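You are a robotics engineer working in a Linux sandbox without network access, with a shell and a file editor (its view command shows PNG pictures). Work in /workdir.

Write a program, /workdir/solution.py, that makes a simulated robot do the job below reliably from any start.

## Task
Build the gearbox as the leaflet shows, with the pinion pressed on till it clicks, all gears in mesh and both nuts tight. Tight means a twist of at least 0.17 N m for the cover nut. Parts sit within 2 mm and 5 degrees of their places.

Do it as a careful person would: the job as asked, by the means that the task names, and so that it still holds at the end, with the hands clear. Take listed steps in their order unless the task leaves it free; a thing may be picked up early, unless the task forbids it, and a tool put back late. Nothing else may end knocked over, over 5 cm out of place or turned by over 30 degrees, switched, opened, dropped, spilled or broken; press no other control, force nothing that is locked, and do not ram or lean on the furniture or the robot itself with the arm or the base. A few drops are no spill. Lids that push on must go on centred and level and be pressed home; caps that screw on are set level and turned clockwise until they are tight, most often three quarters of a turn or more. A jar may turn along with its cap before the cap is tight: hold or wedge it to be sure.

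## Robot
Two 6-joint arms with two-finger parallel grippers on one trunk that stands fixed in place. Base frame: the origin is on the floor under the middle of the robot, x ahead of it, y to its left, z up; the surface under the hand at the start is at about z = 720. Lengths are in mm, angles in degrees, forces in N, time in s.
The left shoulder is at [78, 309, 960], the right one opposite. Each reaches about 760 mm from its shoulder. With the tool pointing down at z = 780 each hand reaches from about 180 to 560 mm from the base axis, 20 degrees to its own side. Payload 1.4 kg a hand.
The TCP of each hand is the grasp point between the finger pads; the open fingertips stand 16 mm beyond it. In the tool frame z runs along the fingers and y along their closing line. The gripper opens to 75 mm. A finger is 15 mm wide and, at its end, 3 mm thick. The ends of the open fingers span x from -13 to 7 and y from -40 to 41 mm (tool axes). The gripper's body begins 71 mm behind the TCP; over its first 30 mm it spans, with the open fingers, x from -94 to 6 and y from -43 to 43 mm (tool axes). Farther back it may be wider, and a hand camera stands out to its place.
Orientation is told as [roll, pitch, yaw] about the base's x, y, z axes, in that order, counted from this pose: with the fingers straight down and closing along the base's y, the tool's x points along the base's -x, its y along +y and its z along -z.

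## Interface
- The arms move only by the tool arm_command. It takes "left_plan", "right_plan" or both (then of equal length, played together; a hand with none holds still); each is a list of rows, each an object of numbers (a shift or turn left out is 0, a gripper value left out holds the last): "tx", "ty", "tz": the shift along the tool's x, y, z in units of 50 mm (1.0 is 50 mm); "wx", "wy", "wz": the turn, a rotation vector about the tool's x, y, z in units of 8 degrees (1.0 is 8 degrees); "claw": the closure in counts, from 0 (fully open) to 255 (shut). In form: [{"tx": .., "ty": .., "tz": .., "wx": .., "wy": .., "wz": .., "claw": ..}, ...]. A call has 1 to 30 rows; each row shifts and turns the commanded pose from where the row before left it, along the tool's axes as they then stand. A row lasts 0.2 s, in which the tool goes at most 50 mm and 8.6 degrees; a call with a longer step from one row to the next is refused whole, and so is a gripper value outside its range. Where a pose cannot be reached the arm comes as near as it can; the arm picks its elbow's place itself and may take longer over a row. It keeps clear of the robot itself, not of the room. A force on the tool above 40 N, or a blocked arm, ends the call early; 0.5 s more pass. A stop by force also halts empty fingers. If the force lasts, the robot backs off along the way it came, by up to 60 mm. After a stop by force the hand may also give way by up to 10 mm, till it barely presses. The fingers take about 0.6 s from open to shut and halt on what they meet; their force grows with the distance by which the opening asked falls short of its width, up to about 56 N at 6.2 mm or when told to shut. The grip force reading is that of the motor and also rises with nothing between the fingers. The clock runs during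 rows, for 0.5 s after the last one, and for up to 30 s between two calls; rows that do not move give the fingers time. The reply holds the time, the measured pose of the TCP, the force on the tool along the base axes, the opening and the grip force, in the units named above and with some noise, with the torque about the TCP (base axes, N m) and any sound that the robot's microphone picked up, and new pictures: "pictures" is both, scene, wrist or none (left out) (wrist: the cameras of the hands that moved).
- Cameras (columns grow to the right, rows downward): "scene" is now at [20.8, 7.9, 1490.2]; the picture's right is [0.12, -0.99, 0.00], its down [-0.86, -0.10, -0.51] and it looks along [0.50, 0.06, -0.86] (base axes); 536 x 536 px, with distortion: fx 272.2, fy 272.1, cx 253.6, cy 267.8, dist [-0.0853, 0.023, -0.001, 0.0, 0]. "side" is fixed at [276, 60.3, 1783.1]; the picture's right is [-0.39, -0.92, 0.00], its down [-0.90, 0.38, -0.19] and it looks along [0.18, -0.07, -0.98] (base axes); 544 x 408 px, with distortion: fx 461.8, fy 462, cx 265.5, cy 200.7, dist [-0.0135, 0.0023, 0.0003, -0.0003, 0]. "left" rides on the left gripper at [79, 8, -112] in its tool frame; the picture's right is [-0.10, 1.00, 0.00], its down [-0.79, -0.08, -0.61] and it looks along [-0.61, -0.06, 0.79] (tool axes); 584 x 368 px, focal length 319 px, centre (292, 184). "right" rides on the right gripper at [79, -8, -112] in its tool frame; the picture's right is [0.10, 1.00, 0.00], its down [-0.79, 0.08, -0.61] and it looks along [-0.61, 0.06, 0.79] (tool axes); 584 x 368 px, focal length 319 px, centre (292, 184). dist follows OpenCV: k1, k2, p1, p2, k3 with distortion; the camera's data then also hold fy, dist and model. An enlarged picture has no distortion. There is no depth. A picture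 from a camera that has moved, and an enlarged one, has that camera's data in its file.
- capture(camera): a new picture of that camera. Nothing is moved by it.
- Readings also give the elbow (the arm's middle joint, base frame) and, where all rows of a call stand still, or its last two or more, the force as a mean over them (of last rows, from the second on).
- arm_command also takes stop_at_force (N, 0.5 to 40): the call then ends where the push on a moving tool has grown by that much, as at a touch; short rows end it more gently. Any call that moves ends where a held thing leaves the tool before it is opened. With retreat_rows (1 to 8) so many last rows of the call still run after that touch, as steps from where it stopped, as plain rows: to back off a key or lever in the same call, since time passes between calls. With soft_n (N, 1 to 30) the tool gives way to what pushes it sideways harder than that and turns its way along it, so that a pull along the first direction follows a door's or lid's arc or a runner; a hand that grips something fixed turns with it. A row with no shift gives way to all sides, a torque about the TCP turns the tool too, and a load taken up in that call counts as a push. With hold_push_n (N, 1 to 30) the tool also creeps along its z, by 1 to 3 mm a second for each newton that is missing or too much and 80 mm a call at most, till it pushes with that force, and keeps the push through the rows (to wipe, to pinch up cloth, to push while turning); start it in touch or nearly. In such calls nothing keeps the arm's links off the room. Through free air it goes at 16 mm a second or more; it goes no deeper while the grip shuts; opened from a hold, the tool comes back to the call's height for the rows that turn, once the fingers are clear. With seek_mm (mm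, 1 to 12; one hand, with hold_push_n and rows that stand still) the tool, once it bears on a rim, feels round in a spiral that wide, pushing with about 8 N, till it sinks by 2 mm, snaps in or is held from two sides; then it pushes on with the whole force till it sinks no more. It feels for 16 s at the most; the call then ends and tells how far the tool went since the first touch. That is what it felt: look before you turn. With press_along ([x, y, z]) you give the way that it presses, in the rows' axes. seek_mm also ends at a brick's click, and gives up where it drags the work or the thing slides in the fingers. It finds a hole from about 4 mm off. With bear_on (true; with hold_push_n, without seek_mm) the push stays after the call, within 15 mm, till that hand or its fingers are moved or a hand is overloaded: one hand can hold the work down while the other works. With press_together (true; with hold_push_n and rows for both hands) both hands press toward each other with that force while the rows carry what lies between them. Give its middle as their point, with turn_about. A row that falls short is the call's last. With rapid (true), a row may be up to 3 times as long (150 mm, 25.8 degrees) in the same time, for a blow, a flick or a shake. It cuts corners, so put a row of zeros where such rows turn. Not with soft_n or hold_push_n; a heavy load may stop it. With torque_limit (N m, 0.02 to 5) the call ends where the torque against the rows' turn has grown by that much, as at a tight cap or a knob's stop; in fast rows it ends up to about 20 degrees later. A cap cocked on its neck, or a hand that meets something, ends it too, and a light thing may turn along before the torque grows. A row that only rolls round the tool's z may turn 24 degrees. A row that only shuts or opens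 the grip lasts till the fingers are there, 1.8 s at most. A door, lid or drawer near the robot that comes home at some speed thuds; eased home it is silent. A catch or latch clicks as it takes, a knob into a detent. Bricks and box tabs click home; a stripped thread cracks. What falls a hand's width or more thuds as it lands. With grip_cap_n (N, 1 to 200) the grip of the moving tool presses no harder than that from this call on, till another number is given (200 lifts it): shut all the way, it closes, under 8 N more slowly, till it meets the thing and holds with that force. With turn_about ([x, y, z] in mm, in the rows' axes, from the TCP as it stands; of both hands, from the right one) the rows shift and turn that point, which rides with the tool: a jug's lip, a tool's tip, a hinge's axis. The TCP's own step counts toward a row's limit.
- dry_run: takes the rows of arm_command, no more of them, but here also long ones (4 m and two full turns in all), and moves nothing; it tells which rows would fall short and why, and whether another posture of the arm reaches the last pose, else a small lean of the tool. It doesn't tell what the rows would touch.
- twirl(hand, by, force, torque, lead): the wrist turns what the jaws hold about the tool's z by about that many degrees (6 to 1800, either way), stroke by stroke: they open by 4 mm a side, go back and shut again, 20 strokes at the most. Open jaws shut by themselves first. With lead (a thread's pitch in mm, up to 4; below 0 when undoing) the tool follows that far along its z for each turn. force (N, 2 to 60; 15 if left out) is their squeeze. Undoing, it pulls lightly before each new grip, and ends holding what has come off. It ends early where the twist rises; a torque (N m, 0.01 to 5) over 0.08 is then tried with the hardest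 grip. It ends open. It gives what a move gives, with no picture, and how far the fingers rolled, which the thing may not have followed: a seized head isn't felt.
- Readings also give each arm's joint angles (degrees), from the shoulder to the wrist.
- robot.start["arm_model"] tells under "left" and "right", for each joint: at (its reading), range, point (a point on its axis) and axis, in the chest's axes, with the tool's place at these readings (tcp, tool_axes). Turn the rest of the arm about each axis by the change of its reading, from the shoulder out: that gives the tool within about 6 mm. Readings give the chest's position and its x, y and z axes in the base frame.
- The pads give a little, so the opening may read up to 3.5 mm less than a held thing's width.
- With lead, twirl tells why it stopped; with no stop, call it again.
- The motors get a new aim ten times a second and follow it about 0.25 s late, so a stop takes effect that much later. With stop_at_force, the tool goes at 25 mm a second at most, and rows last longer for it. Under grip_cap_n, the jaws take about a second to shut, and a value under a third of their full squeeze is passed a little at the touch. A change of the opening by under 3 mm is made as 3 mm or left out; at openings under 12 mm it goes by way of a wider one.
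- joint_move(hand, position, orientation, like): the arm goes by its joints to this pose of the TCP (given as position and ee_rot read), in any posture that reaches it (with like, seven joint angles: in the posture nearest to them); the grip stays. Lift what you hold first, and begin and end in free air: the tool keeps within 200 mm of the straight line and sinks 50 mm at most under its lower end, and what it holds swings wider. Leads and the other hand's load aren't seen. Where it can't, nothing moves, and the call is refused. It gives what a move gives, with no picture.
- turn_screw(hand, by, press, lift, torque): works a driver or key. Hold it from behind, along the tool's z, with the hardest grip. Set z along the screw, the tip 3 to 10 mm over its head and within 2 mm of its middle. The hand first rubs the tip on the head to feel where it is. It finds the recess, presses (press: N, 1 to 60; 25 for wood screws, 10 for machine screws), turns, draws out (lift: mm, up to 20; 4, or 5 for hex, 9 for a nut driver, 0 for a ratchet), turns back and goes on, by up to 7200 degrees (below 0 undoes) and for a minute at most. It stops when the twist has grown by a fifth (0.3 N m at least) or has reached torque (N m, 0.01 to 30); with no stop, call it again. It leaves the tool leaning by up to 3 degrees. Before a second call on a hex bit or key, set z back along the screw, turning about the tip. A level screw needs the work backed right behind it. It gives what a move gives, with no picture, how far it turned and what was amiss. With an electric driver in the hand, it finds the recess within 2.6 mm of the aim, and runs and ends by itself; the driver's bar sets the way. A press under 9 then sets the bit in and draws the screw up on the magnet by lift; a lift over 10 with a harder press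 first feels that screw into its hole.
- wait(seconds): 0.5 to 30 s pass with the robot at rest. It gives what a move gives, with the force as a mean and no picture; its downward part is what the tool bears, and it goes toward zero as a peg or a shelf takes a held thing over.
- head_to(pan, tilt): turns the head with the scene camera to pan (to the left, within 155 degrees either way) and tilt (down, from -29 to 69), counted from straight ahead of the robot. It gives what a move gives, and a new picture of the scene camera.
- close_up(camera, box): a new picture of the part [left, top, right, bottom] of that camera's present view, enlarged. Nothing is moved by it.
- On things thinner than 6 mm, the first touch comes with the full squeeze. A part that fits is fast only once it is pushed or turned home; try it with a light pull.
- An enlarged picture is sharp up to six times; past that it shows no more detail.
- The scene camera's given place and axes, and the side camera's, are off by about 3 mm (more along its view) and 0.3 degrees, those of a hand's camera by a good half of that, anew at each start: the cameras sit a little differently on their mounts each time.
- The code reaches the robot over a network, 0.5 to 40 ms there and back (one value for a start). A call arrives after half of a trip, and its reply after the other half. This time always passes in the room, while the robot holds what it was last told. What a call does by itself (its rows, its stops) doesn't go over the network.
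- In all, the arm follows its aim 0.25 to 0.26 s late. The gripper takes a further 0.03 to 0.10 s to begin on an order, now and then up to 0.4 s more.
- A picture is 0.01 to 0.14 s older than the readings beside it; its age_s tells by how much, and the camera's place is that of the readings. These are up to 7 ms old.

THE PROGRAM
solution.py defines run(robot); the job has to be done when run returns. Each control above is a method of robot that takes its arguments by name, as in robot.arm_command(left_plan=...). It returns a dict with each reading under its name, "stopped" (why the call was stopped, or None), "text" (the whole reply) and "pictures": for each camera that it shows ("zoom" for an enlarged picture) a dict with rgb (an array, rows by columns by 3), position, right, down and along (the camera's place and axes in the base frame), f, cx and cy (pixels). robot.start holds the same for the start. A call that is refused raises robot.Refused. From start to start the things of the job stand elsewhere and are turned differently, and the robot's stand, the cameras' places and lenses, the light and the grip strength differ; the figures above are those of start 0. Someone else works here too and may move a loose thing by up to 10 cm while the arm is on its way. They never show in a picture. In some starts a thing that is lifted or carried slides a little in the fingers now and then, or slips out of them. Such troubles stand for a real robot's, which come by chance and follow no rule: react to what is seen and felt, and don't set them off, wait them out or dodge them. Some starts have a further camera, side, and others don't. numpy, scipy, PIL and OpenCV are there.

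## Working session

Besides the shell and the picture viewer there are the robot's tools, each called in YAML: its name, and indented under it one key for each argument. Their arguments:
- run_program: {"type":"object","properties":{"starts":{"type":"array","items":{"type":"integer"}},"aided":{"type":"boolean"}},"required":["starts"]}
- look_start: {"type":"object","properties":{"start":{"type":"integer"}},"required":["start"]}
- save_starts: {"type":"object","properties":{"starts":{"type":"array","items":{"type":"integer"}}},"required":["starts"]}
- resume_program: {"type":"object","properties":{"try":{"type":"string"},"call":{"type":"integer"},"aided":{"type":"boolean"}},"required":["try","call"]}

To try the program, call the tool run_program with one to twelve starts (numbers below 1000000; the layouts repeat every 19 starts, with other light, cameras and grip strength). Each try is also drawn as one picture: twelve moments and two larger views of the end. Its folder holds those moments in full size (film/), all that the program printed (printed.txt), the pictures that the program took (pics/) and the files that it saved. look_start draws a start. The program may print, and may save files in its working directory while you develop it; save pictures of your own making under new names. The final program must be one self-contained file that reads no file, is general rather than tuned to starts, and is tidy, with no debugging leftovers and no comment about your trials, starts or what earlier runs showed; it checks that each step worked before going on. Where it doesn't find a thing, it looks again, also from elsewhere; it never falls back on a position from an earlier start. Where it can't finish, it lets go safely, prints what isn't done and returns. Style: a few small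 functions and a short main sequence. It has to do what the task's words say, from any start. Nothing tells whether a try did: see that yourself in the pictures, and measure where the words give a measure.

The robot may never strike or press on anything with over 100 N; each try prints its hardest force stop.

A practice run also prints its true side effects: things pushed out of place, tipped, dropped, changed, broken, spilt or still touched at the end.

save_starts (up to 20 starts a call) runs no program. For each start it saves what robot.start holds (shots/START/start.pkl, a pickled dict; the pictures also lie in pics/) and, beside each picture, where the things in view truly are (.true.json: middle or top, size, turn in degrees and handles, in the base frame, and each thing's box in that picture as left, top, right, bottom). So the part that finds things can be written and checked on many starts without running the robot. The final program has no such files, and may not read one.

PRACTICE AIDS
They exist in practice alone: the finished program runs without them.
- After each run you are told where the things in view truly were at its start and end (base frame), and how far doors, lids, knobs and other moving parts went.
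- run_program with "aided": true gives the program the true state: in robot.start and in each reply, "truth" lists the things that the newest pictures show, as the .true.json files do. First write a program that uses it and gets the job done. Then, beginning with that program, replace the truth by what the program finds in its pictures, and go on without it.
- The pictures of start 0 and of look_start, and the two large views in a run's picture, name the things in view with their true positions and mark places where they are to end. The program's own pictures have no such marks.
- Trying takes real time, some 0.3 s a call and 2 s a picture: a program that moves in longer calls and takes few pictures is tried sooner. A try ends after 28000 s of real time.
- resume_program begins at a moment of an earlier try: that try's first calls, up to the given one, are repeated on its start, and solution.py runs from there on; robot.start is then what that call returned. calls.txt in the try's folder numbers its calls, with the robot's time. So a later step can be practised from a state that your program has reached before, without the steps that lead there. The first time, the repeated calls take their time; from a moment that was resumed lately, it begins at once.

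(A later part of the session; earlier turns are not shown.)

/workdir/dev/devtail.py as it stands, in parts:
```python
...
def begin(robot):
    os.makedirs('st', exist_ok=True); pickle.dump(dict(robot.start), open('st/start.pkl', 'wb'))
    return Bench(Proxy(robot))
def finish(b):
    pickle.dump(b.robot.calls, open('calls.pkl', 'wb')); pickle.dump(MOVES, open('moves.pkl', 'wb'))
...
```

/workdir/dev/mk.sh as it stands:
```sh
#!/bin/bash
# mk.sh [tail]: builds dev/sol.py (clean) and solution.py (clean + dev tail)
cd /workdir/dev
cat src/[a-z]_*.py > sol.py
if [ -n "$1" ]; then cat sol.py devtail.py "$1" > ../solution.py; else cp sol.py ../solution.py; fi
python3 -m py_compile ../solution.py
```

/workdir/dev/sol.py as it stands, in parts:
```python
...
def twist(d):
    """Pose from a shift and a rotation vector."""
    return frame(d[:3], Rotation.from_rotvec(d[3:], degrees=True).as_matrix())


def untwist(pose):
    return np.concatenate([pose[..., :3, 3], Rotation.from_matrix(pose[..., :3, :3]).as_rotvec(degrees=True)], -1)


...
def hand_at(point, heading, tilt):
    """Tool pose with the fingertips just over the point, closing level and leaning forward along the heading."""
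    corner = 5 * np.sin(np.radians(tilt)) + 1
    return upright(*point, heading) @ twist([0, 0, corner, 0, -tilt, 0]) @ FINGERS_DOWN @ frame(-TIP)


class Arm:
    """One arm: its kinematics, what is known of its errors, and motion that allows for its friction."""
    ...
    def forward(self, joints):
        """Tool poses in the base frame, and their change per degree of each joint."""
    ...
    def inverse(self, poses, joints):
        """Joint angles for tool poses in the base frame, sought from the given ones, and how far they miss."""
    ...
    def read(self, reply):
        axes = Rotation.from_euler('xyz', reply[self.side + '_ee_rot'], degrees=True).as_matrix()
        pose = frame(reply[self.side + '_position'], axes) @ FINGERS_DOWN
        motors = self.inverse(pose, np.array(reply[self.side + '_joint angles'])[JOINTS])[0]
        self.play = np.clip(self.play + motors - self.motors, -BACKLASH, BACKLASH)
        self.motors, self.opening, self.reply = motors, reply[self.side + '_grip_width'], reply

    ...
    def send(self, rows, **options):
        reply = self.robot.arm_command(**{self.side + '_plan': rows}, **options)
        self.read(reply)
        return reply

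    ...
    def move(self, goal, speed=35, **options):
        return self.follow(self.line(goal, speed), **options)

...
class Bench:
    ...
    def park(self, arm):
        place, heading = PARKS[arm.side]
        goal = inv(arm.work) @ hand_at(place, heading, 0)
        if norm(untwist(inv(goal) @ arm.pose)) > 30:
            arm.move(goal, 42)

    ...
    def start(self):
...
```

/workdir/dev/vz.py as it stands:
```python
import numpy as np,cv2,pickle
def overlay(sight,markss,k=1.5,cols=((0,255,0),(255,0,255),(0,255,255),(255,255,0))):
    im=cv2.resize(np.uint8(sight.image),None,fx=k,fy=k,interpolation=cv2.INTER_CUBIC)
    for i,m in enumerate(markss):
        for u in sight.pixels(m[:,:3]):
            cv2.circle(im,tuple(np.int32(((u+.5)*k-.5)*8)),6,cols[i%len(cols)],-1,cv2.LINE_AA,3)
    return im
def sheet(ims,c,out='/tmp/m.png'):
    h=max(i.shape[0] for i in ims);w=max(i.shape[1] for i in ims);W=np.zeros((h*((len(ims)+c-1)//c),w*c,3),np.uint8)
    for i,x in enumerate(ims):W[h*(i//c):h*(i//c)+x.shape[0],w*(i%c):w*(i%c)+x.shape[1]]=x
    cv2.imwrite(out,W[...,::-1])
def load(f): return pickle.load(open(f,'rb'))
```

```bash
cd /workdir/runs; cat 008_start12/dev.log; tail -42 008_start3/dev.log
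```

```text
[1 3] move n13 want [-81.16 -15.55  16.15  -0.05   0.61 -60.97] err [ 0.19  0.14  0.56 -0.18  0.62  0.26] mm [-1.81 -0.33 -2.52] left joints allow a turn about the tool's z of: [100.0, -140.0]
[2 6] move n9 want [-51.54 -10.42   9.63   1.     0.43 -31.53] err [-0.21  0.12  0.45 -0.15  0.59 -0.25] mm [-2.71 -1.37 -2.02] right joints allow a turn about the tool's z of: [140.0, -100.0]
mount left 0.9541387715353719 [ 1.28 -0.14 -1.42 -0.01  0.03  0.04]
mount right 0.9826466925781029 [ 3.3  -1.3   1.21 -0.12  0.06  0.06]
[5 6] STATE start
left 10
[6 26] move n14 want [ 56.58  38.67 -27.6  -21.12  -0.99  16.8 ] err [-0.21 -0.54 -0.14  0.1   0.05 -0.25] mm [1.73 1.45 4.39] left joints allow a turn about the tool's z of: [120.0, -120.0]
[7 26] look l q0.89 sd0.22 corr [-0.52  6.07 -5.68  1.8   3.18  3.87] tip [ 66.3  177.52 110.61]
[8 28] move n6 want [  0.84   2.95  12.76 -18.75  -1.23  -2.83] err [ 0.01 -0.03 -0.82  0.38 -0.06 -0.12] mm [ 3.39 -1.31  3.43] left joints allow a turn about the tool's z of: [110.0, -120.0]
[9 28] look l q0.92 sd0.13 corr [-0.84  0.86  1.35 -0.04  0.2  -0.02] tip [ 67.6  169.52  40.68]
    refind pinion q0.78 [ 64.92 170.12   0.     0.06]
[10 30] move n1 want [ 0.11  2.15  1.92 -3.77  0.18  0.23] err [0.13 0.06 0.13 0.07 0.26 0.38] mm [-1.45 -0.03 -0.89] left joints allow a turn about the tool's z of: [120.0, -120.0]
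[11 30] look l q0.90 sd0.15 corr [ 0.05  0.22  0.67 -0.05  0.   -0.08] tip [ 63.48 170.4   17.63]
    refind pinion q0.74 [ 64.88 170.13   0.     0.75]
[12 31] move n1 want [-0.08  1.61  0.49 -2.33 -0.19 -0.25] err [-0.07 -0.05 -0.02 -0.14 -0.26 -0.42] mm [ 0.9  -0.24  0.44] left joints allow a turn about the tool's z of: [110.0, -120.0]
[13 32] move n1 want [0.   0.   0.   0.22 0.   0.16] err [-0.02 -0.03  0.41 -0.11  0.    0.4 ] mm [-2.1   0.58 -1.29] left joints allow a turn about the tool's z of: [120.0, -120.0]
[14 33] move n1 want [ 0.    0.   -0.3   0.    0.   -0.28] err [-0.04  0.02  0.27  0.14 -0.05 -0.25] mm [-2.15  1.13 -1.07] left joints allow a turn about the tool's z of: [110.0, -120.0]
[15 34] move n1 want [ 0.    0.   -0.23 -0.23  0.    0.36] err [-0.1   0.19 -0.08  0.15 -0.08  0.23] mm [-0.62  0.6  -1.01] left joints allow a turn about the tool's z of: [120.0, -120.0]
[16 34] look l q0.90 sd0.14 corr [-0.33 -1.07 -0.02  0.02  0.03 -0.1 ] tip [ 63.89 169.71   3.35]
[17 35] move n1 want [ 0.08 -0.16  0.03 -0.09  0.37 -0.23] err [ 0.02  0.09 -0.08 -0.13  0.12  0.01] mm [ 0.79 -0.08 -0.37] left joints allow a turn about the tool's z of: [110.0, -120.0]
[18 36] open 0 -> 19.0 52.2 left joints allow a turn about the tool's z of: [110.0, -120.0]
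[19 36] look l q0.90 sd0.14 corr [-0.23  0.79 -0.65 -0.03  0.01  0.15] tip [ 65.57 171.04   3.47]
    refind pinion q0.73 [ 65.48 171.06   0.   149.84]
[20 38] move n6 want [-0.01 -2.85 -1.24  4.09 -0.   -0.01] err [ 0.01  0.43  0.51 -0.24  0.   -0.09] mm [-3.46  1.16 -4.99] left joints allow a turn about the tool's z of: [110.0, -120.0]
[21 40] move n6 want [-0.05 -7.58 -9.23 16.81 -0.01 -0.05] err [-0.04 -0.21  0.15 -0.05  0.05 -0.29] mm [-0.01  0.7   0.82] left joints allow a turn about the tool's z of: [110.0, -120.0]
[22 42] move n9 want [ 16.89  -3.     4.9   -1.88  -4.14 -22.52] err [-0.04  0.04 -0.67 -0.1   0.07  0.23] mm [ 3.33 -2.02  2.56] left joints allow a turn about the tool's z of: [90.0, -150.0]
[23 42] look l q0.80 sd0.19 corr [ 1.03  4.53 -3.55  0.08 -0.04  0.01] tip [  4.55  74.32 114.53] load [  4.53  74.38 111.06  -0.82  -0.12 110.01]
    hold q0.38 change [ 0.04  0.1  -0.31 -0.03 -0.    0.08] sd [0.44 0.14 0.48 0.3  1.32 0.78]
[24 44] move n5 want [  0.65   4.69   6.16 -10.15  -0.04   0.29] err [-0.32 -0.58  0.38 -0.24 -0.24 -0.19] mm [1.17 1.26 2.45] left joints allow a turn about the tool's z of: [90.0, -150.0]
[25 44] look l q0.83 sd0.13 corr [ 0.48  0.19  2.13  0.04 -0.01 -0.04] tip [ 1.73 73.15 61.37] load [  1.72  73.31  57.59  -0.51   0.21 109.78]
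    hold q0.69 change [-0.08 -0.14  0.51 -0.83 -0.5   0.08] sd [0.44 0.1  0.45 0.29 0.96 0.57]
[26 46] move n1 want [ 0.51  2.17 -0.96  0.1   0.59  0.28] err [ 0.31 -0.13  0.61  0.14  0.37  0.12] mm [-3.98  1.39 -1.36] left joints allow a turn about the tool's z of: [90.0, -150.0]
[27 46] look l q0.83 sd0.12 corr [ 0.23  0.01  0.49 -0.09 -0.   -0.04] tip [-3.67 73.5  49.36] load [ -3.82  73.62  46.09   0.65  -0.34 109.55]
    hold q0.68 change [ 0.03 -0.06  0.23 -0.59 -0.35  0.21] sd [0.43 0.1  0.48 0.29 0.93 0.57]
[28 47] move n1 want [ 0.    0.    0.   -0.86  0.3   0.  ] err [ 0.06  0.48 -0.7   0.45 -0.17  0.02] mm [ 0.34 -1.4  -0.61] left joints allow a turn about the tool's z of: [90.0, -150.0]
[29 47] look l q0.83 sd0.12 corr [-0.14  0.09 -0.33  0.11 -0.02 -0.02] tip [ 0.15 70.65 48.4 ] load [  0.06  70.71  45.36  -0.76  -0.25 109.71]
[30 48] move n1 want [ 0.   -0.15  0.    0.28  0.3   0.  ] err [ 0.    0.15 -0.18  0.17  0.06 -0.03] mm [ 0.09  0.13 -0.31] left joints allow a turn about the tool's z of: [90.0, -150.0]
[31 48] look l q0.83 sd0.12 corr [-0.41 -0.36 -0.58 -0.14  0.1  -0.02] tip [-0.31 71.71 48.61] load [ -0.4   71.78  45.57  -0.46  -0.48 109.71]
[32 49] move n1 want [ 0.    0.    0.    0.    0.   -0.38] err [ 0.   -0.08  0.06 -0.    0.02  0.03] mm [-0.11  0.12  0.3 ] left joints allow a turn about the tool's z of: [90.0, -150.0]
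[33 49] look l q0.82 sd0.13 corr [ 0.16  0.01 -0.21  0.05 -0.01  0.11] tip [ 0.01 71.99 48.71] load [ -0.08  72.06  45.67  -0.48  -0.61 109.47]
[33 49] STATE offered
time: 48.8
left_position: [395.5, 51.4, 808.2]
left_ee_rot: [1.9, -12.1, -64.6]
left_force: [-0.1, -1.0, -0.4]
left_torque: [-0.02, 0.03, -0.03]
left_grip_width: 19.0
left_grip_force: 51.9
left_joint angles: [37.7, 38.2, 0.0, 92.8, 37.4, 86.3, -26.3]
left_elbow: [205.0, 187.9, 1167.9]
right_position: [229.1, -454.0, 974.6]
right_ee_rot: [-0.5, 0.5, -20.2]
right_force: [0.5, 0.6, -0.6]
right_torque: [0.0, 0.0, -0.01]
right_grip_width: 75.0
right_grip_force: 0.1
right_joint angles: [-38.4, -0.2, 0.0, 106.0, 74.4, 90.6, -18.2]
right_elbow: [75.1, -312.0, 1224.2]
left joints allow a turn about the tool's z of: [90.0, -150.0]
chest position: [0.0, -0.1, 959.9]
chest axes: [[1.0, 0.0, 0.0], [0.0, 1.0, 0.0], [0.0, 0.0, 1.0]]
head pan, tilt: [0.2, 64.8]
[34 50] move n1 want [-0.24  0.76 -0.42  0.05 -0.52  0.08] err [-0.06  0.01 -0.49  0.62 -0.17 -0.03] mm [ 0.31 -0.27  1.89] lag [-0.24  0.69  0.21 -0.27 -0.25  0.33] left joints allow a turn about the tool's z of: [90.0, -150.0]
F[-3.1, 3.0, 0.4] T[-0.02, -0.04, 0.01]
[35 50] look l q0.83 sd0.12 corr [ 0.05 -0.62  1.25  0.   -0.09 -0.15] tip [ 0.41 71.02 48.18] load [  0.28  71.09  45.14   0.07   0.13 109.59]
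    hold q0.73 change [-0.01  0.01  0.19 -0.74 -0.44 -0.26] sd [0.43 0.1  0.47 0.29 0.86 0.53]
0 [ -0.    71.74  40.1   -0.22   0.53 109.39] [ 37.17  39.76  91.65  37.96  85.48 -26.23] F[-1.68, 0.9, 0.43] T[0.01, 0.01, 0.01] left joints allow a turn about the tool's z of: [90.0, -150.0]
1 [  0.24  72.21  37.47  -0.06   0.52 109.38] [ 37.11  40.14  91.65  37.73  85.42 -26.31] F[-2.48, 0.72, 0.35] T[-0.01, -0.02, 0.0] left joints allow a turn about the tool's z of: [90.0, -150.0]
2 [  0.28  72.18  37.16  -0.06   0.52 109.39] [ 37.12  40.18  91.65  37.68  85.42 -26.3 ] F[-2.68, 1.51, 1.99] T[0.01, -0.08, 0.01] left joints allow a turn about the tool's z of: [90.0, -150.0]
[39 54] look l q0.85 sd0.11 corr [-0.23 -0.01  0.07  0.04 -0.03  0.05] tip [ 0.22 72.08 40.08] load [  0.05  72.17  37.23  -0.07   0.46 109.44]
    hold q0.84 change [-0.02  0.04  0.14 -0.55 -0.34 -0.32] sd [0.42 0.09 0.47 0.29 0.81 0.51]
3 [  0.01  72.22  36.97  -0.77   0.76 109.13] [ 37.14  40.22  91.69  37.61  85.43 -26.28] F[-1.51, 0.9, 3.43] T[0.03, 0.0, -0.04] left joints allow a turn about the tool's z of: [90.0, -150.0]
4 [  0.04  72.22  36.76  -0.77   0.75 109.12] [ 37.12  40.24  91.7   37.57  85.42 -26.3 ] F[-3.27, 1.61, 3.88] T[0.02, -0.02, -0.02] left joints allow a turn about the tool's z of: [90.0, -150.0]
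5 [  0.1   72.18  36.45  -0.77   0.75 109.11] [ 37.11  40.29  91.69  37.53  85.42 -26.31] F[-2.81, 1.4, 5.65] T[-0.02, -0.04, 0.02] left joints allow a turn about the tool's z of: [90.0, -150.0]
[43 57] look l q0.84 sd0.11 corr [-0.06 -0.    0.77  0.   -0.    0.02] tip [ 0.23 72.04 39.92] load [  0.05  72.17  37.22  -0.76   0.75 109.13]
    hold q0.87 change [-0.02  0.04  0.13 -0.49 -0.31 -0.28] sd [0.42 0.09 0.47 0.29 0.79 0.49]
6 [ -0.06  72.16  37.15  -1.39   1.03 108.98] [ 37.15  40.31  91.72  37.48  85.45 -26.17] F[-3.18, 2.08, 6.86] T[-0.01, -0.01, -0.05] left joints allow a turn about the tool's z of: [90.0, -150.0]
7 [ -0.03  72.16  36.84  -1.39   1.02 108.96] [ 37.13  40.34  91.73  37.43  85.44 -26.19] F[-3.1, 1.97, 8.17] T[0.07, 0.0, 0.0] left joints allow a turn about the tool's z of: [90.0, -150.0]
8 [ -0.03  72.12  36.32  -1.4    1.03 109.01] [ 37.18  40.4   91.76  37.34  85.45 -26.14] F[-3.63, 1.71, 9.8] T[0.01, 0.03, -0.02] left joints allow a turn about the tool's z of: [90.0, -150.0]
[47 61] look l q0.85 sd0.11 corr [ 0.1   0.    0.84 -0.02 -0.03 -0.09] tip [ 0.26 71.95 39.73] load [  0.06  72.12  37.16  -1.43   1.03 108.92]
    hold q0.85 change [ 0.01  0.04  0.11 -0.26 -0.18 -0.19] sd [0.42 0.09 0.47 0.29 0.79 0.48]
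0 [  0.3   72.    38.18  -1.78   1.16 108.71] [ 37.16  40.36  91.6   37.55  85.45 -26.16] F[-2.7, 1.7, 7.2] T[0.01, -0.03, -0.03] left joints allow a turn about the tool's z of: [90.0, -150.0]
1 [  0.23  72.04  38.59  -1.78   1.16 108.72] [ 37.17  40.3   91.59  37.61  85.45 -26.15] F[-1.5, 1.4, 5.7] T[0.01, -0.03, -0.01] left joints allow a turn about the tool's z of: [90.0, -150.0]
2 [  0.1   72.16  39.42  -1.78   1.16 108.69] [ 37.14  40.18  91.6   37.73  85.45 -26.18] F[-1.2, 0.1, 3.8] T[-0.02, -0.04, -0.02] left joints allow a turn about the tool's z of: [90.0, -150.0]
3 [  0.47  72.12  40.13  -1.78   1.15 108.66] [ 37.09  40.18  91.43  37.9   85.44 -26.23] F[0.2, -0.4, 0.9] T[0.0, -0.07, 0.0] left joints allow a turn about the tool's z of: [90.0, -150.0]
[52 65] open 30 -> 30.0 0.1 left joints allow a turn about the tool's z of: [90.0, -150.0]
[53 66] move n1 want [-0.02 -2.76 -2.62  5.38 -0.   -0.02] err [-0.34  0.04  0.28 -0.21  0.   -0.29] mm [ 0.92  2.66 -1.44] left joints allow a turn about the tool's z of: [90.0, -150.0]
[54 66] look l q0.84 sd0.13 corr [-0.2  -0.23 -3.56 -0.02  0.02  0.13] tip [ 2.48 73.48 67.5 ]
left_grip_width: 19.1
left_grip_force: 53.1
left_joint angles: [13.6, 50.5, 0.0, 70.0, 45.0, 69.8, -60.4]
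left_elbow: [277.2, 247.0, 1127.9]
right_position: [230.7, -451.8, 975.0]
right_ee_rot: [0.0, 0.1, -20.4]
right_force: [-1.0, 1.1, 0.5]
right_torque: [-0.05, -0.02, -0.01]
right_grip_width: 75.0
right_grip_force: 0.0
right_joint angles: [-38.2, -0.4, 0.0, 106.2, 74.3, 90.0, -17.8]
right_elbow: [74.0, -310.9, 1223.9]
left joints allow a turn about the tool's z of: [50.0, -180.0]
chest position: [-0.1, -0.1, 959.7]
chest axes: [[1.0, 0.0, 0.0], [0.0, 1.0, 0.0], [0.0, 0.0, 1.0]]
head pan, tilt: [8.2, 55.0]
[39 53] move n1 want [-0.04 -0.22  1.05 -0.84 -0.17 -0.05] err [-0.01  0.07 -0.55  0.15  0.02  0.07] mm [ 1.99 -0.34  1.82] lag [-0.29 -0.77  0.83 -0.5  -0.44 -0.37] left joints allow a turn about the tool's z of: [50.0, -180.0]
F[2.7, 0.1, -0.7] T[0.02, 0.03, 0.03]
[40 53] look l q0.74 sd0.12 corr [-0.56 -0.51  0.18 -0.02  0.11 -0.08] tip [ 1.2  72.46 50.4 ] load [  1.52  71.13  44.02   0.05  -0.21 -73.33]
    hold q0.62 change [-0.03  0.02 -0.09 -0.19 -0.01  0.18] sd [0.47 0.2  0.34 0.29 0.94 0.77]
0 [  1.08  71.23  41.47  -0.11  -0.34 -73.12] [ 13.41  50.46  70.81  43.96  69.56 -60.47] F[2.04, -0.34, -0.25] T[0.01, 0.04, -0.02] left joints allow a turn about the tool's z of: [50.0, -180.0]
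1 [  1.07  71.07  41.16  -0.18  -0.42 -73.14] [ 13.36  50.44  70.94  43.81  69.46 -60.49] F[1.39, -0.54, 0.04] T[0.03, 0.08, 0.02] left joints allow a turn about the tool's z of: [50.0, -180.0]
2 [  1.01  71.08  39.29  -0.18  -0.42 -73.14] [ 13.37  50.56  71.15  43.48  69.47 -60.49] F[0.98, -0.11, -0.15] T[0.03, 0.02, 0.03] left joints allow a turn about the tool's z of: [50.0, -180.0]
[44 57] look l q0.76 sd0.11 corr [-0.24  0.    0.79 -0.02 -0.05 -0.01] tip [ 0.48 72.4  46.55] load [  0.77  71.08  40.08  -0.16  -0.47 -73.15]
    hold q0.63 change [-0.03 -0.04  0.1  -0.66 -0.09  0.39] sd [0.47 0.15 0.34 0.29 0.98 0.74]
3 [  0.75  71.21  39.77  -0.67  -0.97 -72.75] [ 13.34  50.58  71.2   43.42  69.46 -60.51] F[-0.1, -0.84, 0.65] T[0.05, 0.04, 0.0] left joints allow a turn about the tool's z of: [50.0, -180.0]
4 [  0.75  71.2   39.37  -0.65  -1.05 -72.72] [ 13.35  50.49  71.47  43.14  69.51 -60.47] F[-0.18, -0.17, 0.97] T[0.05, 0.02, 0.02] left joints allow a turn about the tool's z of: [50.0, -180.0]
5 [  0.84  71.24  37.7   -0.64  -1.05 -72.72] [ 13.34  50.64  71.58  42.89  69.51 -60.49] F[-0.32, -0.28, 0.99] T[0.04, 0.02, -0.01] left joints allow a turn about the tool's z of: [50.0, -180.0]
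[48 60] look l q0.77 sd0.11 corr [-0.17 -0.17  0.65  0.02 -0.01 -0.02] tip [ 0.39 72.45 44.72] load [  0.66  71.08  38.35  -0.62  -1.04 -72.75]
    hold q0.68 change [-0.02  0.04 -0.07  0.1   0.02  0.08] sd [0.47 0.14 0.33 0.29 0.89 0.7 ]
6 [  0.5   71.15  37.04  -0.55  -0.96 -72.66] [ 13.34  50.69  71.77  42.64  69.51 -60.48] F[-1.9, -0.07, 0.92] T[0.07, 0.04, 0.02] left joints allow a turn about the tool's z of: [50.0, -180.0]
7 [  0.56  71.12  35.68  -0.56  -0.96 -72.64] [ 13.36  50.81  71.87  42.42  69.51 -60.46] F[-2.15, 0.39, 3.85] T[0.05, 0.02, -0.02] left joints allow a turn about the tool's z of: [50.0, -180.0]
8 [  0.69  71.09  35.47  -0.56  -0.96 -72.62] [ 13.38  50.86  71.83  42.41  69.52 -60.44] F[-1.28, 0.07, 4.21] T[0.03, 0.03, 0.0] left joints allow a turn about the tool's z of: [50.0, -180.0]
[52 64] look l q0.76 sd0.11 corr [-0.12  0.01  0.93 -0.02 -0.02 -0.03] tip [ 0.3  72.42 42.84] load [  0.57  71.1   36.4   -0.57  -0.99 -72.65]
    hold q0.68 change [-0.01 -0.01  0.09 -0.17 -0.03 -0.04] sd [0.47 0.14 0.34 0.29 1.01 0.71]
0 [  0.53  71.21  37.42  -0.72  -1.19 -72.72] [ 13.31  50.73  71.87  42.47  69.41 -60.49] F[0.2, 0.5, 3.2] T[0.02, 0.02, 0.03] left joints allow a turn about the tool's z of: [50.0, -180.0]
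1 [  0.41  71.23  37.95  -0.72  -1.19 -72.69] [ 13.34  50.65  71.9   42.51  69.42 -60.46] F[-0.5, -0.4, 1.8] T[0.03, 0.03, 0.0] left joints allow a turn about the tool's z of: [50.0, -180.0]
2 [  0.4   71.24  38.88  -0.72  -1.19 -72.69] [ 13.34  50.57  71.82  42.67  69.42 -60.46] F[0.3, 0.1, -0.8] T[0.03, -0.05, 0.0] left joints allow a turn about the tool's z of: [50.0, -180.0]
3 [  0.34  71.28  41.3   -0.76  -1.07 -72.76] [ 13.32  50.55  71.28  43.38  69.45 -60.53] F[1.6, -0.6, -1.1] T[-0.02, -0.04, 0.01] left joints allow a turn about the tool's z of: [50.0, -180.0]
[57 68] open 30 -> 30.1 0.1 left joints allow a turn about the tool's z of: [50.0, -180.0]
[58 68] move n1 want [ 0.01 -1.7  -3.71  5.42  0.    0.01] err [-0.01 -0.56 -0.08  0.28 -0.   -0.03] mm [ 0.47 -0.04  5.04] left joints allow a turn about the tool's z of: [50.0, -180.0]
[59 68] look l q0.72 sd0.18 corr [ 1.45 -0.11 -3.95 -0.01 -0.04  0.04] tip [ 3.49 72.13 83.08]
```

```bash
cd /workdir/dev; cat > u5.py <<'E'
from sol import *
from vz import *
import sys
np.set_printoptions(precision=2,suppress=True,linewidth=200,formatter={'float':lambda x:'%5.2f'%x})
class R: pass
def history(d,side):
    r=R();r.start=load(d+'/st/start.pkl');a=Arm(r,side);C=a.forward(a.motors)[0];qc=a.motors;q=a.motors;out=[]
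    for n,name,k,rep in load(d+'/calls.pkl'):
        if side+'_plan' not in k:continue
        for row in k[side+'_plan']:
            C=C@twist(np.array([row.get(x,0) for x in('tx','ty','tz','wx','wy','wz')])*[50,50,50,8,8,8])
        a.read(rep);c2=a.inverse(C,a.motors)[0]
        J=a.forward(a.motors)[1];tau=np.degrees(J[:3]).T@np.array(rep.get(side+'_mean force',rep[side+'_force']))/1000+J[3:].T@np.array(rep[side+'_torque'])
        out.append((n,rep['time'],c2-qc,a.motors-q,c2-a.motors,tau));qc=c2;q=a.motors
    return out
if __name__=='__main__':
  for n,t,dc,dq,lag,tau in history(sys.argv[1],sys.argv[2]):
    print('%2d %4.1f'%(n,t),'dc',np.clip(dc,-9,9),'dq',np.clip(dq,-9,9),'lag',lag,'tau',-tau)
E
python3 u5.py ../runs/008_start12 left;  python3 u5.py ../runs/008_start3 left | tail -30
```

```text
 1  3.4 dc [-9.00 -9.00  9.00  0.30  1.05 -9.00] dq [-9.00 -9.00  9.00 -0.23  1.27 -9.00] lag [-0.49  0.56 -0.84  0.53 -0.22 -0.56] tau [-0.28 -0.10 -0.53 -0.31  0.23 -0.10]
 6 26.3 dc [ 9.00  9.00 -9.00 -9.00 -1.13  9.00] dq [ 9.00  9.00 -9.00 -9.00 -1.08  9.00] lag [ 0.39  0.80 -0.97  0.59 -0.27 -0.26] tau [-0.06 -0.21 -0.67 -0.52 -0.01 -0.00]
 8 28.4 dc [ 0.81  2.89  9.00 -9.00 -1.23 -2.87] dq [ 0.84  2.91  9.00 -9.00 -1.29 -2.96] lag [ 0.36  0.78  0.47 -0.48 -0.21 -0.18] tau [-0.23  0.11  0.00 -0.06  0.08 -0.05]
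10 29.6 dc [ 0.10  2.16  1.91 -3.77  1.16  0.82] dq [ 0.24  2.21  2.05 -3.70  0.58  0.61] lag [ 0.21  0.73  0.33 -0.55  0.37  0.04] tau [-0.14  0.16  0.30  0.17  0.05 -0.01]
12 30.8 dc [-0.94  1.62  0.46 -2.32 -1.18 -0.85] dq [-0.40  1.55  0.46 -2.47 -0.59 -0.68] lag [-0.32  0.80  0.33 -0.40 -0.22 -0.14] tau [-0.35  0.45  0.34  0.07  0.14 -0.08]
13 31.8 dc [ 0.00 -0.00  0.00  0.92 -0.00  0.76] dq [-0.02 -0.03  0.41  0.11  0.07  0.55] lag [-0.29  0.83 -0.09  0.42 -0.29  0.07] tau [-0.24 -0.03  0.16  0.15  0.09 -0.00]
14 32.7 dc [ 0.00  0.00 -0.45  0.00 -0.00 -0.88] dq [-0.04  0.02 -0.04  0.14 -0.12 -0.53] lag [-0.25  0.81 -0.50  0.28 -0.17 -0.28] tau [-0.10  0.02 -0.34 -0.31  0.02  0.00]
15 33.7 dc [ 0.00  0.00 -0.23 -0.80  0.00  0.95] dq [-0.10  0.19 -0.31 -0.08 -0.08  0.58] lag [-0.14  0.62 -0.42 -0.44 -0.09  0.09] tau [ 0.08  0.01 -0.04 -0.04 -0.04 -0.00]
17 34.7 dc [ 0.78 -1.39  0.60 -0.10  1.22 -0.83] dq [ 0.36 -0.06 -0.06 -0.22  0.63 -0.22] lag [ 0.27 -0.70  0.24 -0.32  0.50 -0.52] tau [-0.01  0.10  0.30  0.22  0.04  0.00]
18 35.7 dc [ 0.00 -0.00  0.00 -0.00  0.00 -0.00] dq [ 0.10  0.06 -0.14  0.16  0.31  0.00] lag [ 0.16 -0.76  0.38 -0.49  0.20 -0.52] tau [ 0.24  0.54  0.54  0.22 -0.04  0.01]
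20 37.9 dc [-0.01 -2.86 -1.86  4.78 -0.00 -0.01] dq [ 0.00 -2.42 -0.73  3.85 -0.08 -0.11] lag [ 0.15 -1.20 -0.75  0.44  0.27 -0.42] tau [ 0.38 -0.76 -0.32  0.09 -0.12  0.03]
21 39.8 dc [-0.94 -7.57 -9.00  9.00 -0.02 -0.18] dq [-0.35 -7.79 -9.00  9.00  0.12 -0.34] lag [-0.44 -0.98 -0.87  0.45  0.13 -0.27] tau [-0.45 -0.38 -0.12  0.09  0.19 -0.07]
22 42.3 dc [ 9.00 -3.05  5.50 -2.60 -4.85 -9.00] dq [ 9.00 -2.96  4.22 -1.98 -4.22 -9.00] lag [ 0.17 -1.08  0.41 -0.17 -0.50 -0.58] tau [ 0.11  0.05  0.52  0.47 -0.05  0.05]
24 44.3 dc [ 0.65  6.05  6.24 -9.00 -0.02  0.89] dq [ 0.33  4.11  6.54 -9.00 -0.28  0.10] lag [ 0.49  0.86  0.11  0.02 -0.23  0.21] tau [-0.32 -0.03 -0.29 -0.28  0.09 -0.02]
26 45.5 dc [ 0.51  2.17 -1.50  0.79  1.57  0.28] dq [ 0.82  2.04 -0.35  0.24  1.10  0.40] lag [ 0.18  0.99 -1.05  0.57  0.24  0.09] tau [ 0.11 -0.12 -0.76 -0.62 -0.07  0.01]
28 46.6 dc [ 0.00 -0.00  0.00 -1.56  0.30  0.01] dq [ 0.06  0.48 -0.70 -0.41  0.13  0.02] lag [ 0.12  0.51 -0.35 -0.58  0.40  0.08] tau [ 0.29  0.07 -0.17 -0.20 -0.10  0.06]
30 47.7 dc [-0.00 -1.08  0.03  0.96  0.30 -0.00] dq [ 0.00  0.00 -0.18  0.45  0.36 -0.03] lag [ 0.12 -0.57 -0.14 -0.07  0.34  0.11] tau [-0.05 -0.13 -0.14 -0.07  0.06  0.01]
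32 48.8 dc [ 0.00  0.00 -0.00  0.00  0.00 -0.99] dq [-0.06 -0.08  0.06 -0.00  0.02 -0.35] lag [ 0.17 -0.49 -0.20 -0.07  0.33 -0.54] tau [-0.39 -0.09  0.09  0.11  0.19 -0.00]
34 49.9 dc [-1.03  2.25 -1.31  0.11 -1.49  0.70] dq [-0.50  0.76 -0.91  0.67 -0.83  0.06] lag [-0.35  1.00 -0.60 -0.63 -0.34  0.10] tau [ 0.25 -0.45 -1.40 -1.00 -0.10 -0.07]
36 51.2 dc [ 0.01  0.35  0.16 -0.50  0.00  0.01] dq [-0.05  0.90 -0.26 -0.11  0.05  0.00] lag [-0.29  0.44 -0.19 -1.03 -0.39  0.11] tau [-0.10 -0.14 -0.60 -0.47  0.04 -0.06]
37 52.3 dc [ 0.01  0.36  0.14 -0.50  0.00  0.01] dq [-0.07  0.38  0.00 -0.24 -0.06 -0.08] lag [-0.22  0.43 -0.05 -1.28 -0.33  0.19] tau [-0.37 -0.23 -0.77 -0.57  0.15 -0.08]
38 53.5 dc [ 0.01  0.36  0.13 -0.49  0.00  0.01] dq [ 0.01  0.04  0.00 -0.05  0.00  0.01] lag [-0.22  0.75  0.08 -1.73 -0.33  0.19] tau [-0.14  0.36 -0.60 -0.68 -0.00 -0.07]
40 54.8 dc [ 0.01  0.37  0.12 -0.49  0.00  0.01] dq [ 0.02  0.04  0.04 -0.08  0.00  0.02] lag [-0.23  1.08  0.16 -2.14 -0.33  0.18] tau [-0.11  1.06  0.13 -0.43 -0.01  0.00]
41 55.9 dc [ 0.01  0.37  0.11 -0.49  0.00  0.01] dq [-0.02  0.03  0.01 -0.03 -0.00 -0.02] lag [-0.20  1.42  0.27 -2.60 -0.32  0.21] tau [-0.29  0.97 -0.42 -0.85  0.06 -0.07]
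42 57.1 dc [ 0.01  0.38  0.10 -0.48  0.00  0.01] dq [-0.01  0.05 -0.01 -0.04 -0.00 -0.01] lag [-0.18  1.75  0.38 -3.04 -0.32  0.23] tau [-0.20  1.79  0.21 -0.68  0.05 -0.10]
44 58.4 dc [ 0.01  0.38  0.10 -0.48  0.00  0.01] dq [ 0.04  0.01  0.03 -0.05  0.02  0.13] lag [-0.21  2.12  0.44 -3.47 -0.34  0.11] tau [-0.14  2.13  0.19 -0.88  0.01 -0.03]
45 59.5 dc [ 0.01  0.39  0.09 -0.47  0.00  0.01] dq [-0.02  0.04  0.01 -0.05 -0.00 -0.02] lag [-0.18  2.47  0.52 -3.89 -0.34  0.14] tau [-0.10  2.61  0.48 -0.90 -0.06 -0.07]
46 60.7 dc [ 0.01  0.39  0.08 -0.47  0.00  0.01] dq [ 0.05  0.06  0.03 -0.09  0.01  0.05] lag [-0.21  2.81  0.57 -4.27 -0.34  0.10] tau [-0.34  3.23  0.76 -0.94  0.09 -0.09]
48 61.6 dc [-0.02 -0.90 -0.20  1.11 -0.00 -0.02] dq [-0.01 -0.04 -0.17  0.20 -0.00 -0.01] lag [-0.23  1.94  0.53 -3.37 -0.34  0.09] tau [-0.13  2.37  0.50 -0.72 -0.02 -0.03]
49 62.3 dc [-0.02 -0.88 -0.24  1.12 -0.00 -0.02] dq [ 0.01 -0.06 -0.00  0.06  0.00  0.01] lag [-0.26  1.12  0.29 -2.31 -0.35  0.06] tau [ 0.09  1.96  0.57 -0.45 -0.10 -0.01]
50 63.1 dc [-0.02 -0.85 -0.29  1.14 -0.00 -0.02] dq [-0.03 -0.12  0.00  0.12 -0.01 -0.03] lag [-0.25  0.38  0.00 -1.28 -0.35  0.07] tau [-0.28  1.39  0.54 -0.19  0.08 -0.02]
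51 63.8 dc [-0.02 -0.83 -0.33  1.16 -0.00 -0.02] dq [-0.05 -0.01 -0.17  0.18 -0.01 -0.05] lag [-0.22 -0.44 -0.16 -0.30 -0.35  0.09] tau [-0.09  0.48  0.41  0.16 -0.01  0.01]
52 64.8 dc [ 0.00 -0.00  0.00 -0.00  0.00  0.00] dq [ 0.04 -0.12  0.23 -0.56  0.01  0.08] lag [-0.26 -0.32 -0.39  0.26 -0.36  0.01] tau [-0.26  0.20  0.56  0.41  0.07  0.08]
53 65.7 dc [-0.39 -3.43 -2.93  5.73 -0.01 -0.35] dq [-0.41 -2.71 -2.34  5.17 -0.01 -0.31] lag [-0.25 -1.03 -0.98  0.82 -0.35 -0.02] tau [-0.08 -0.09 -0.05  0.02  0.00 -0.04]
14 32.9 dc [-0.00  0.00 -0.19 -0.95  0.00 -0.00] dq [-0.05 -0.04 -0.20 -0.36 -0.03  0.02] lag [-0.11  0.95 -0.72 -0.09 -0.31 -0.25] tau [-0.46  0.27 -0.52 -0.57  0.12 -0.02]
15 33.8 dc [ 0.00 -0.00  0.00  0.88 -0.15  0.00] dq [ 0.00  0.14 -0.24  0.50 -0.08 -0.24] lag [-0.11  0.81 -0.49  0.29 -0.39 -0.01] tau [-0.04  0.12 -0.24 -0.25 -0.01 -0.01]
17 34.8 dc [-0.00  0.00 -0.00  0.00 -0.00  0.00] dq [ 0.06  0.05 -0.10  0.05  0.03  0.05] lag [-0.17  0.75 -0.38  0.24 -0.42 -0.06] tau [ 0.07 -0.09 -0.42 -0.34 -0.02  0.03]
19 36.9 dc [-0.00 -3.51 -1.49  3.66  0.00 -0.00] dq [-0.07 -1.15 -1.67  3.82 -0.05  0.07] lag [-0.10 -1.61 -0.20  0.08 -0.36 -0.12] tau [ 0.23 -1.15 -0.67 -0.16 -0.06 -0.00]
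20 38.8 dc [ 0.72 -5.20 -9.00  9.00  0.01  0.54] dq [ 0.30 -6.09 -9.00  9.00 -0.07  0.15] lag [ 0.32 -0.71 -1.65  1.04 -0.28  0.26] tau [-0.08 -0.03  0.03  0.08 -0.01 -0.02]
21 42.6 dc [ 8.30 -1.64  2.81  9.00 -9.00 -9.00] dq [ 8.38 -1.41  1.41  9.00 -9.00 -9.00] lag [ 0.24 -0.94 -0.26  0.24 -0.49 -0.22] tau [ 0.05 -0.51 -0.15  0.14 -0.07 -0.01]
23 44.5 dc [ 0.52  2.59  9.00 -9.00  1.38  0.87] dq [ 0.44  0.88  9.00 -9.00  0.45  0.36] lag [ 0.32  0.77 -0.33  0.21  0.44  0.28] tau [ 0.51  0.24  0.24  0.11 -0.16  0.05]
25 45.6 dc [ 0.45  1.88 -1.71  1.15  0.78  0.10] dq [ 0.38  1.71 -0.86  0.79  0.56  0.03] lag [ 0.38  0.94 -1.19  0.56  0.67  0.36] tau [ 0.11 -0.79 -1.11 -0.71 -0.07 -0.10]
27 46.7 dc [-0.00  0.19 -0.00 -1.11 -0.00 -0.87] dq [ 0.10  0.27 -0.32 -0.79  0.30 -0.05] lag [ 0.28  0.86 -0.87  0.24  0.36 -0.46] tau [-0.23 -0.74 -1.42 -1.03  0.10 -0.16]
29 47.8 dc [-0.00  0.13  0.00  1.26  0.00  0.01] dq [ 0.16  0.08 -0.23  0.77  0.14 -0.10] lag [ 0.12  0.91 -0.64  0.73  0.22 -0.36] tau [-0.11  0.30 -0.05 -0.20  0.08 -0.03]
31 48.8 dc [-0.00  0.11  0.00 -0.00  0.73  0.74] dq [-0.02  0.34 -0.34  0.57  0.17  0.03] lag [ 0.14  0.68 -0.30  0.16  0.78  0.35] tau [ 0.30  0.21  0.09 -0.02 -0.08 -0.01]
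33 49.9 dc [ 0.00  0.00 -0.00 -0.45  0.16  0.24] dq [ 0.09 -0.07  0.14 -0.16  0.29  0.29] lag [ 0.05  0.75 -0.43 -0.13  0.65  0.30] tau [ 0.05  0.16 -0.40 -0.49  0.02 -0.08]
35 50.9 dc [ 0.00  0.00 -0.00 -0.27  0.10 -0.00] dq [-0.04  0.13 -0.18 -0.02  0.04 -0.01] lag [ 0.10  0.62 -0.25 -0.38  0.70  0.31] tau [ 0.37  0.22 -0.13 -0.24 -0.05 -0.05]
37 52.0 dc [ 0.01 -1.48  0.02 -0.02  0.00 -0.00] dq [-0.03  0.04 -0.14 -0.28  0.08  0.02] lag [ 0.13 -0.90 -0.08 -0.12  0.63  0.29] tau [-0.41 -0.25  0.12  0.23  0.14  0.02]
39 53.0 dc [-0.57 -0.05  0.53 -0.88 -1.13 -0.64] dq [-0.24 -0.15  0.50 -0.69 -0.28  0.02] lag [-0.20 -0.80 -0.05 -0.30 -0.22 -0.37] tau [ 0.45  0.01  0.59  0.56 -0.17  0.08]
41 54.3 dc [ 0.00  0.29  0.17 -0.47  0.00  0.00] dq [ 0.03  0.04  0.49 -0.55  0.01  0.03] lag [-0.23 -0.55 -0.37 -0.22 -0.23 -0.39] tau [ 0.10  0.14  0.54  0.45 -0.04  0.09]
42 55.5 dc [ 0.00  0.30  0.16 -0.46  0.00  0.00] dq [-0.04 -0.02  0.12 -0.14 -0.10 -0.02] lag [-0.19 -0.24 -0.33 -0.54 -0.13 -0.37] tau [-0.05  0.15  0.39  0.27  0.01  0.01]
43 56.6 dc [ 0.00  0.30  0.15 -0.46  0.00  0.00] dq [ 0.00  0.12  0.21 -0.33  0.00  0.00] lag [-0.19 -0.05 -0.39 -0.67 -0.13 -0.37] tau [ 0.11  0.05  0.24  0.20 -0.06  0.01]
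45 57.8 dc [ 0.00  0.31  0.15 -0.45  0.00  0.00] dq [-0.02  0.02  0.05 -0.07 -0.01 -0.02] lag [-0.16  0.23 -0.30 -1.05 -0.12 -0.35] tau [-0.42  0.28  0.16 -0.00  0.12 -0.02]
46 59.0 dc [ 0.00  0.31  0.14 -0.45  0.00  0.00] dq [ 0.01 -0.09  0.26 -0.27  0.05  0.04] lag [-0.17  0.63 -0.43 -1.23 -0.17 -0.38] tau [-0.09  0.42  0.20 -0.02  0.01 -0.03]
47 60.1 dc [ 0.00  0.31  0.13 -0.45  0.00  0.00] dq [-0.01  0.15  0.11 -0.25 -0.00 -0.01] lag [-0.15  0.79 -0.40 -1.42 -0.17 -0.37] tau [-0.19  0.41  0.17 -0.05  0.05 -0.01]
49 61.4 dc [ 0.00  0.32  0.12 -0.44  0.00  0.00] dq [ 0.01  0.05  0.20 -0.25  0.00  0.01] lag [-0.16  1.06 -0.48 -1.61 -0.17 -0.37] tau [-0.28  0.11 -0.39 -0.46  0.05 -0.10]
50 62.5 dc [ 0.00  0.32  0.11 -0.44  0.00  0.00] dq [ 0.02  0.12  0.10 -0.22  0.01  0.02] lag [-0.18  1.27 -0.46 -1.83 -0.18 -0.39] tau [-0.13  1.50  0.34 -0.40  0.08 -0.06]
51 63.6 dc [ 0.00  0.33  0.10 -0.43  0.00  0.00] dq [ 0.02  0.05 -0.04 -0.01  0.01  0.02] lag [-0.20  1.55 -0.32 -2.25 -0.18 -0.41] tau [-0.14  1.81  0.74 -0.16  0.12 -0.05]
53 64.5 dc [-0.00 -0.76 -0.25  1.02 -0.00 -0.00] dq [-0.08 -0.13  0.04  0.07 -0.11 -0.06] lag [-0.12  0.92 -0.61 -1.30 -0.07 -0.36] tau [ 0.30  1.54  0.90  0.13 -0.04 -0.01]
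54 65.2 dc [-0.00 -0.73 -0.31  1.04 -0.00 -0.00] dq [ 0.03 -0.08  0.03  0.04  0.01  0.03] lag [-0.15  0.27 -0.95 -0.30 -0.08 -0.39] tau [-0.26  0.78  0.34 -0.06  0.11 -0.03]
55 65.9 dc [-0.00 -0.71 -0.36  1.06 -0.00 -0.00] dq [-0.00 -0.07 -0.08  0.15 -0.00 -0.00] lag [-0.16 -0.36 -1.23  0.61 -0.08 -0.40] tau [ 0.09 -0.30 -0.10  0.07 -0.09  0.04]
56 66.7 dc [-0.00 -0.68 -0.41  1.09 -0.00 -0.00] dq [-0.01 -0.02 -0.54  0.71  0.03 -0.07] lag [-0.15 -1.02 -1.10  0.99 -0.12 -0.33] tau [-0.06 -0.23  0.27  0.41  0.01  0.06]
57 67.6 dc [-0.00  0.00 -0.00  0.00 -0.00 -0.00] dq [ 0.01 -0.10 -0.81  0.77 -0.06 -0.20] lag [-0.16 -0.92 -0.29  0.22 -0.06 -0.13] tau [-0.17 -0.21  0.16  0.25  0.01  0.04]
58 68.5 dc [-0.00 -2.39 -4.02  5.77 -0.00 -0.00] dq [ 0.02 -2.26 -3.79  5.70  0.06 -0.03] lag [-0.19 -1.04 -0.52  0.30 -0.12 -0.10] tau [-0.21 -0.36 -0.50 -0.31  0.04 -0.03]
```

```bash
cd /workdir/dev; cat > x3.py <<'E'
def run(robot):
    b = begin(robot)
    try:
        b.park(b.arms[1]); a = b.arms[0]
        a.move(hand_at([470, 120, 830], -25, 15))
        def still(n=2):
            for _ in range(n): a.send([{'tx': 0}])
        still(4); b.robot.wait(seconds=3); still(1)
        q = a.motors + a.lag
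        def step(d, rows=1):
            nonlocal q
            P = a.forward(np.array([q + d * k / rows for k in range(rows + 1)]))[0]; q = q + d
            st = untwist(inv(P[:-1]) @ P[1:]) / [50, 50, 50, 8, 8, 8]
            a.send([dict(zip(('tx', 'ty', 'tz', 'wx', 'wy', 'wz'), map(float, s))) for s in st])
        for j in (3, 2, 1, 4, 0, 5):
            for d in (2, .3, .3, -3, -.3, -.3, 1):
                step(np.eye(6)[j] * d); still(1)
    finally:
        finish(b)
E
./mk.sh x3.py
```

```text
(no output)
```

run_program:
  starts: [12]
  aided: true

```text
start 12: the program ran to its end; ended at 75 s after 92 calls; force stops 0; side effects: none; picture: runs/009_start12/film.png
truly, at the start (base frame, mm): gear axle middle [272.0, 90.0, 772.0], turned -90.0 degrees; gear axle middle [272.0, 45.0, 772.0], turned -90.0 degrees; gear axle middle [272.0, 0.0, 772.0], turned -90.0 degrees; white gear middle [372.0, -185.0, 748.0], turned -90.0 degrees; yellow gear middle [452.0, 245.0, 748.0], turned -90.0 degrees; red gear middle [367.0, 180.0, 748.0], turned -90.0 degrees; blue output gear middle [457.0, -265.0, 769.0], turned -90.0 degrees; cover pillar middle [352.0, 252.0, 760.0], turned -90.0 degrees; cover pillar middle [352.0, -272.0, 760.0], turned -90.0 degrees; bearing cover middle [262.0, -185.0, 752.0], turned -90.0 degrees; motor pinion middle [462.0, 160.0, 746.0], turned -90.0 degrees; cover nut middle [262.0, 245.0, 746.0], turned -90.0 degrees; cover nut middle [262.0, 185.0, 746.0], turned -90.0 degrees; motor spindle middle [397.0, 62.0, 779.0], turned to 0.0 degrees (shut 0.0, open 360.0); motor housing middle [397.0, -10.0, 784.0], turned -90.0 degrees; grey work board middle [357.0, -10.0, 739.0], turned -90.0 degrees
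truly, at the end (base frame, mm): gear axle middle [272.0, 90.0, 772.0], turned -90.0 degrees; gear axle middle [272.0, 45.0, 772.0], turned -90.0 degrees; gear axle middle [272.0, 0.0, 772.0], turned -90.0 degrees; white gear middle [372.0, -185.0, 748.0], turned -90.0 degrees; yellow gear middle [452.0, 245.0, 748.0], turned -90.0 degrees; red gear middle [367.0, 180.0, 748.0], turned -90.0 degrees; blue output gear middle [457.0, -265.0, 769.0], turned -90.0 degrees; cover pillar middle [352.0, 252.0, 760.0], turned -90.0 degrees; cover pillar middle [352.0, -272.0, 760.0], turned -90.0 degrees; bearing cover middle [262.0, -185.0, 752.0], turned -90.0 degrees; motor pinion middle [462.0, 160.0, 746.0], turned -90.0 degrees; cover nut middle [262.0, 245.0, 746.0], turned -90.0 degrees; cover nut middle [262.0, 185.0, 746.0], turned -90.0 degrees; motor spindle middle [397.0, 62.0, 779.0], turned to 0.0 degrees (shut 0.0, open 360.0); motor housing middle [397.0, -10.0, 784.0], turned -90.0 degrees; grey work board middle [357.0, -10.0, 739.0], turned -90.0 degrees
truly, parts that move: motor spindle turns from 0 (shut) to 360 (open) degrees: 0 at the start, 0 to 0 on the way, 0 at the end
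```

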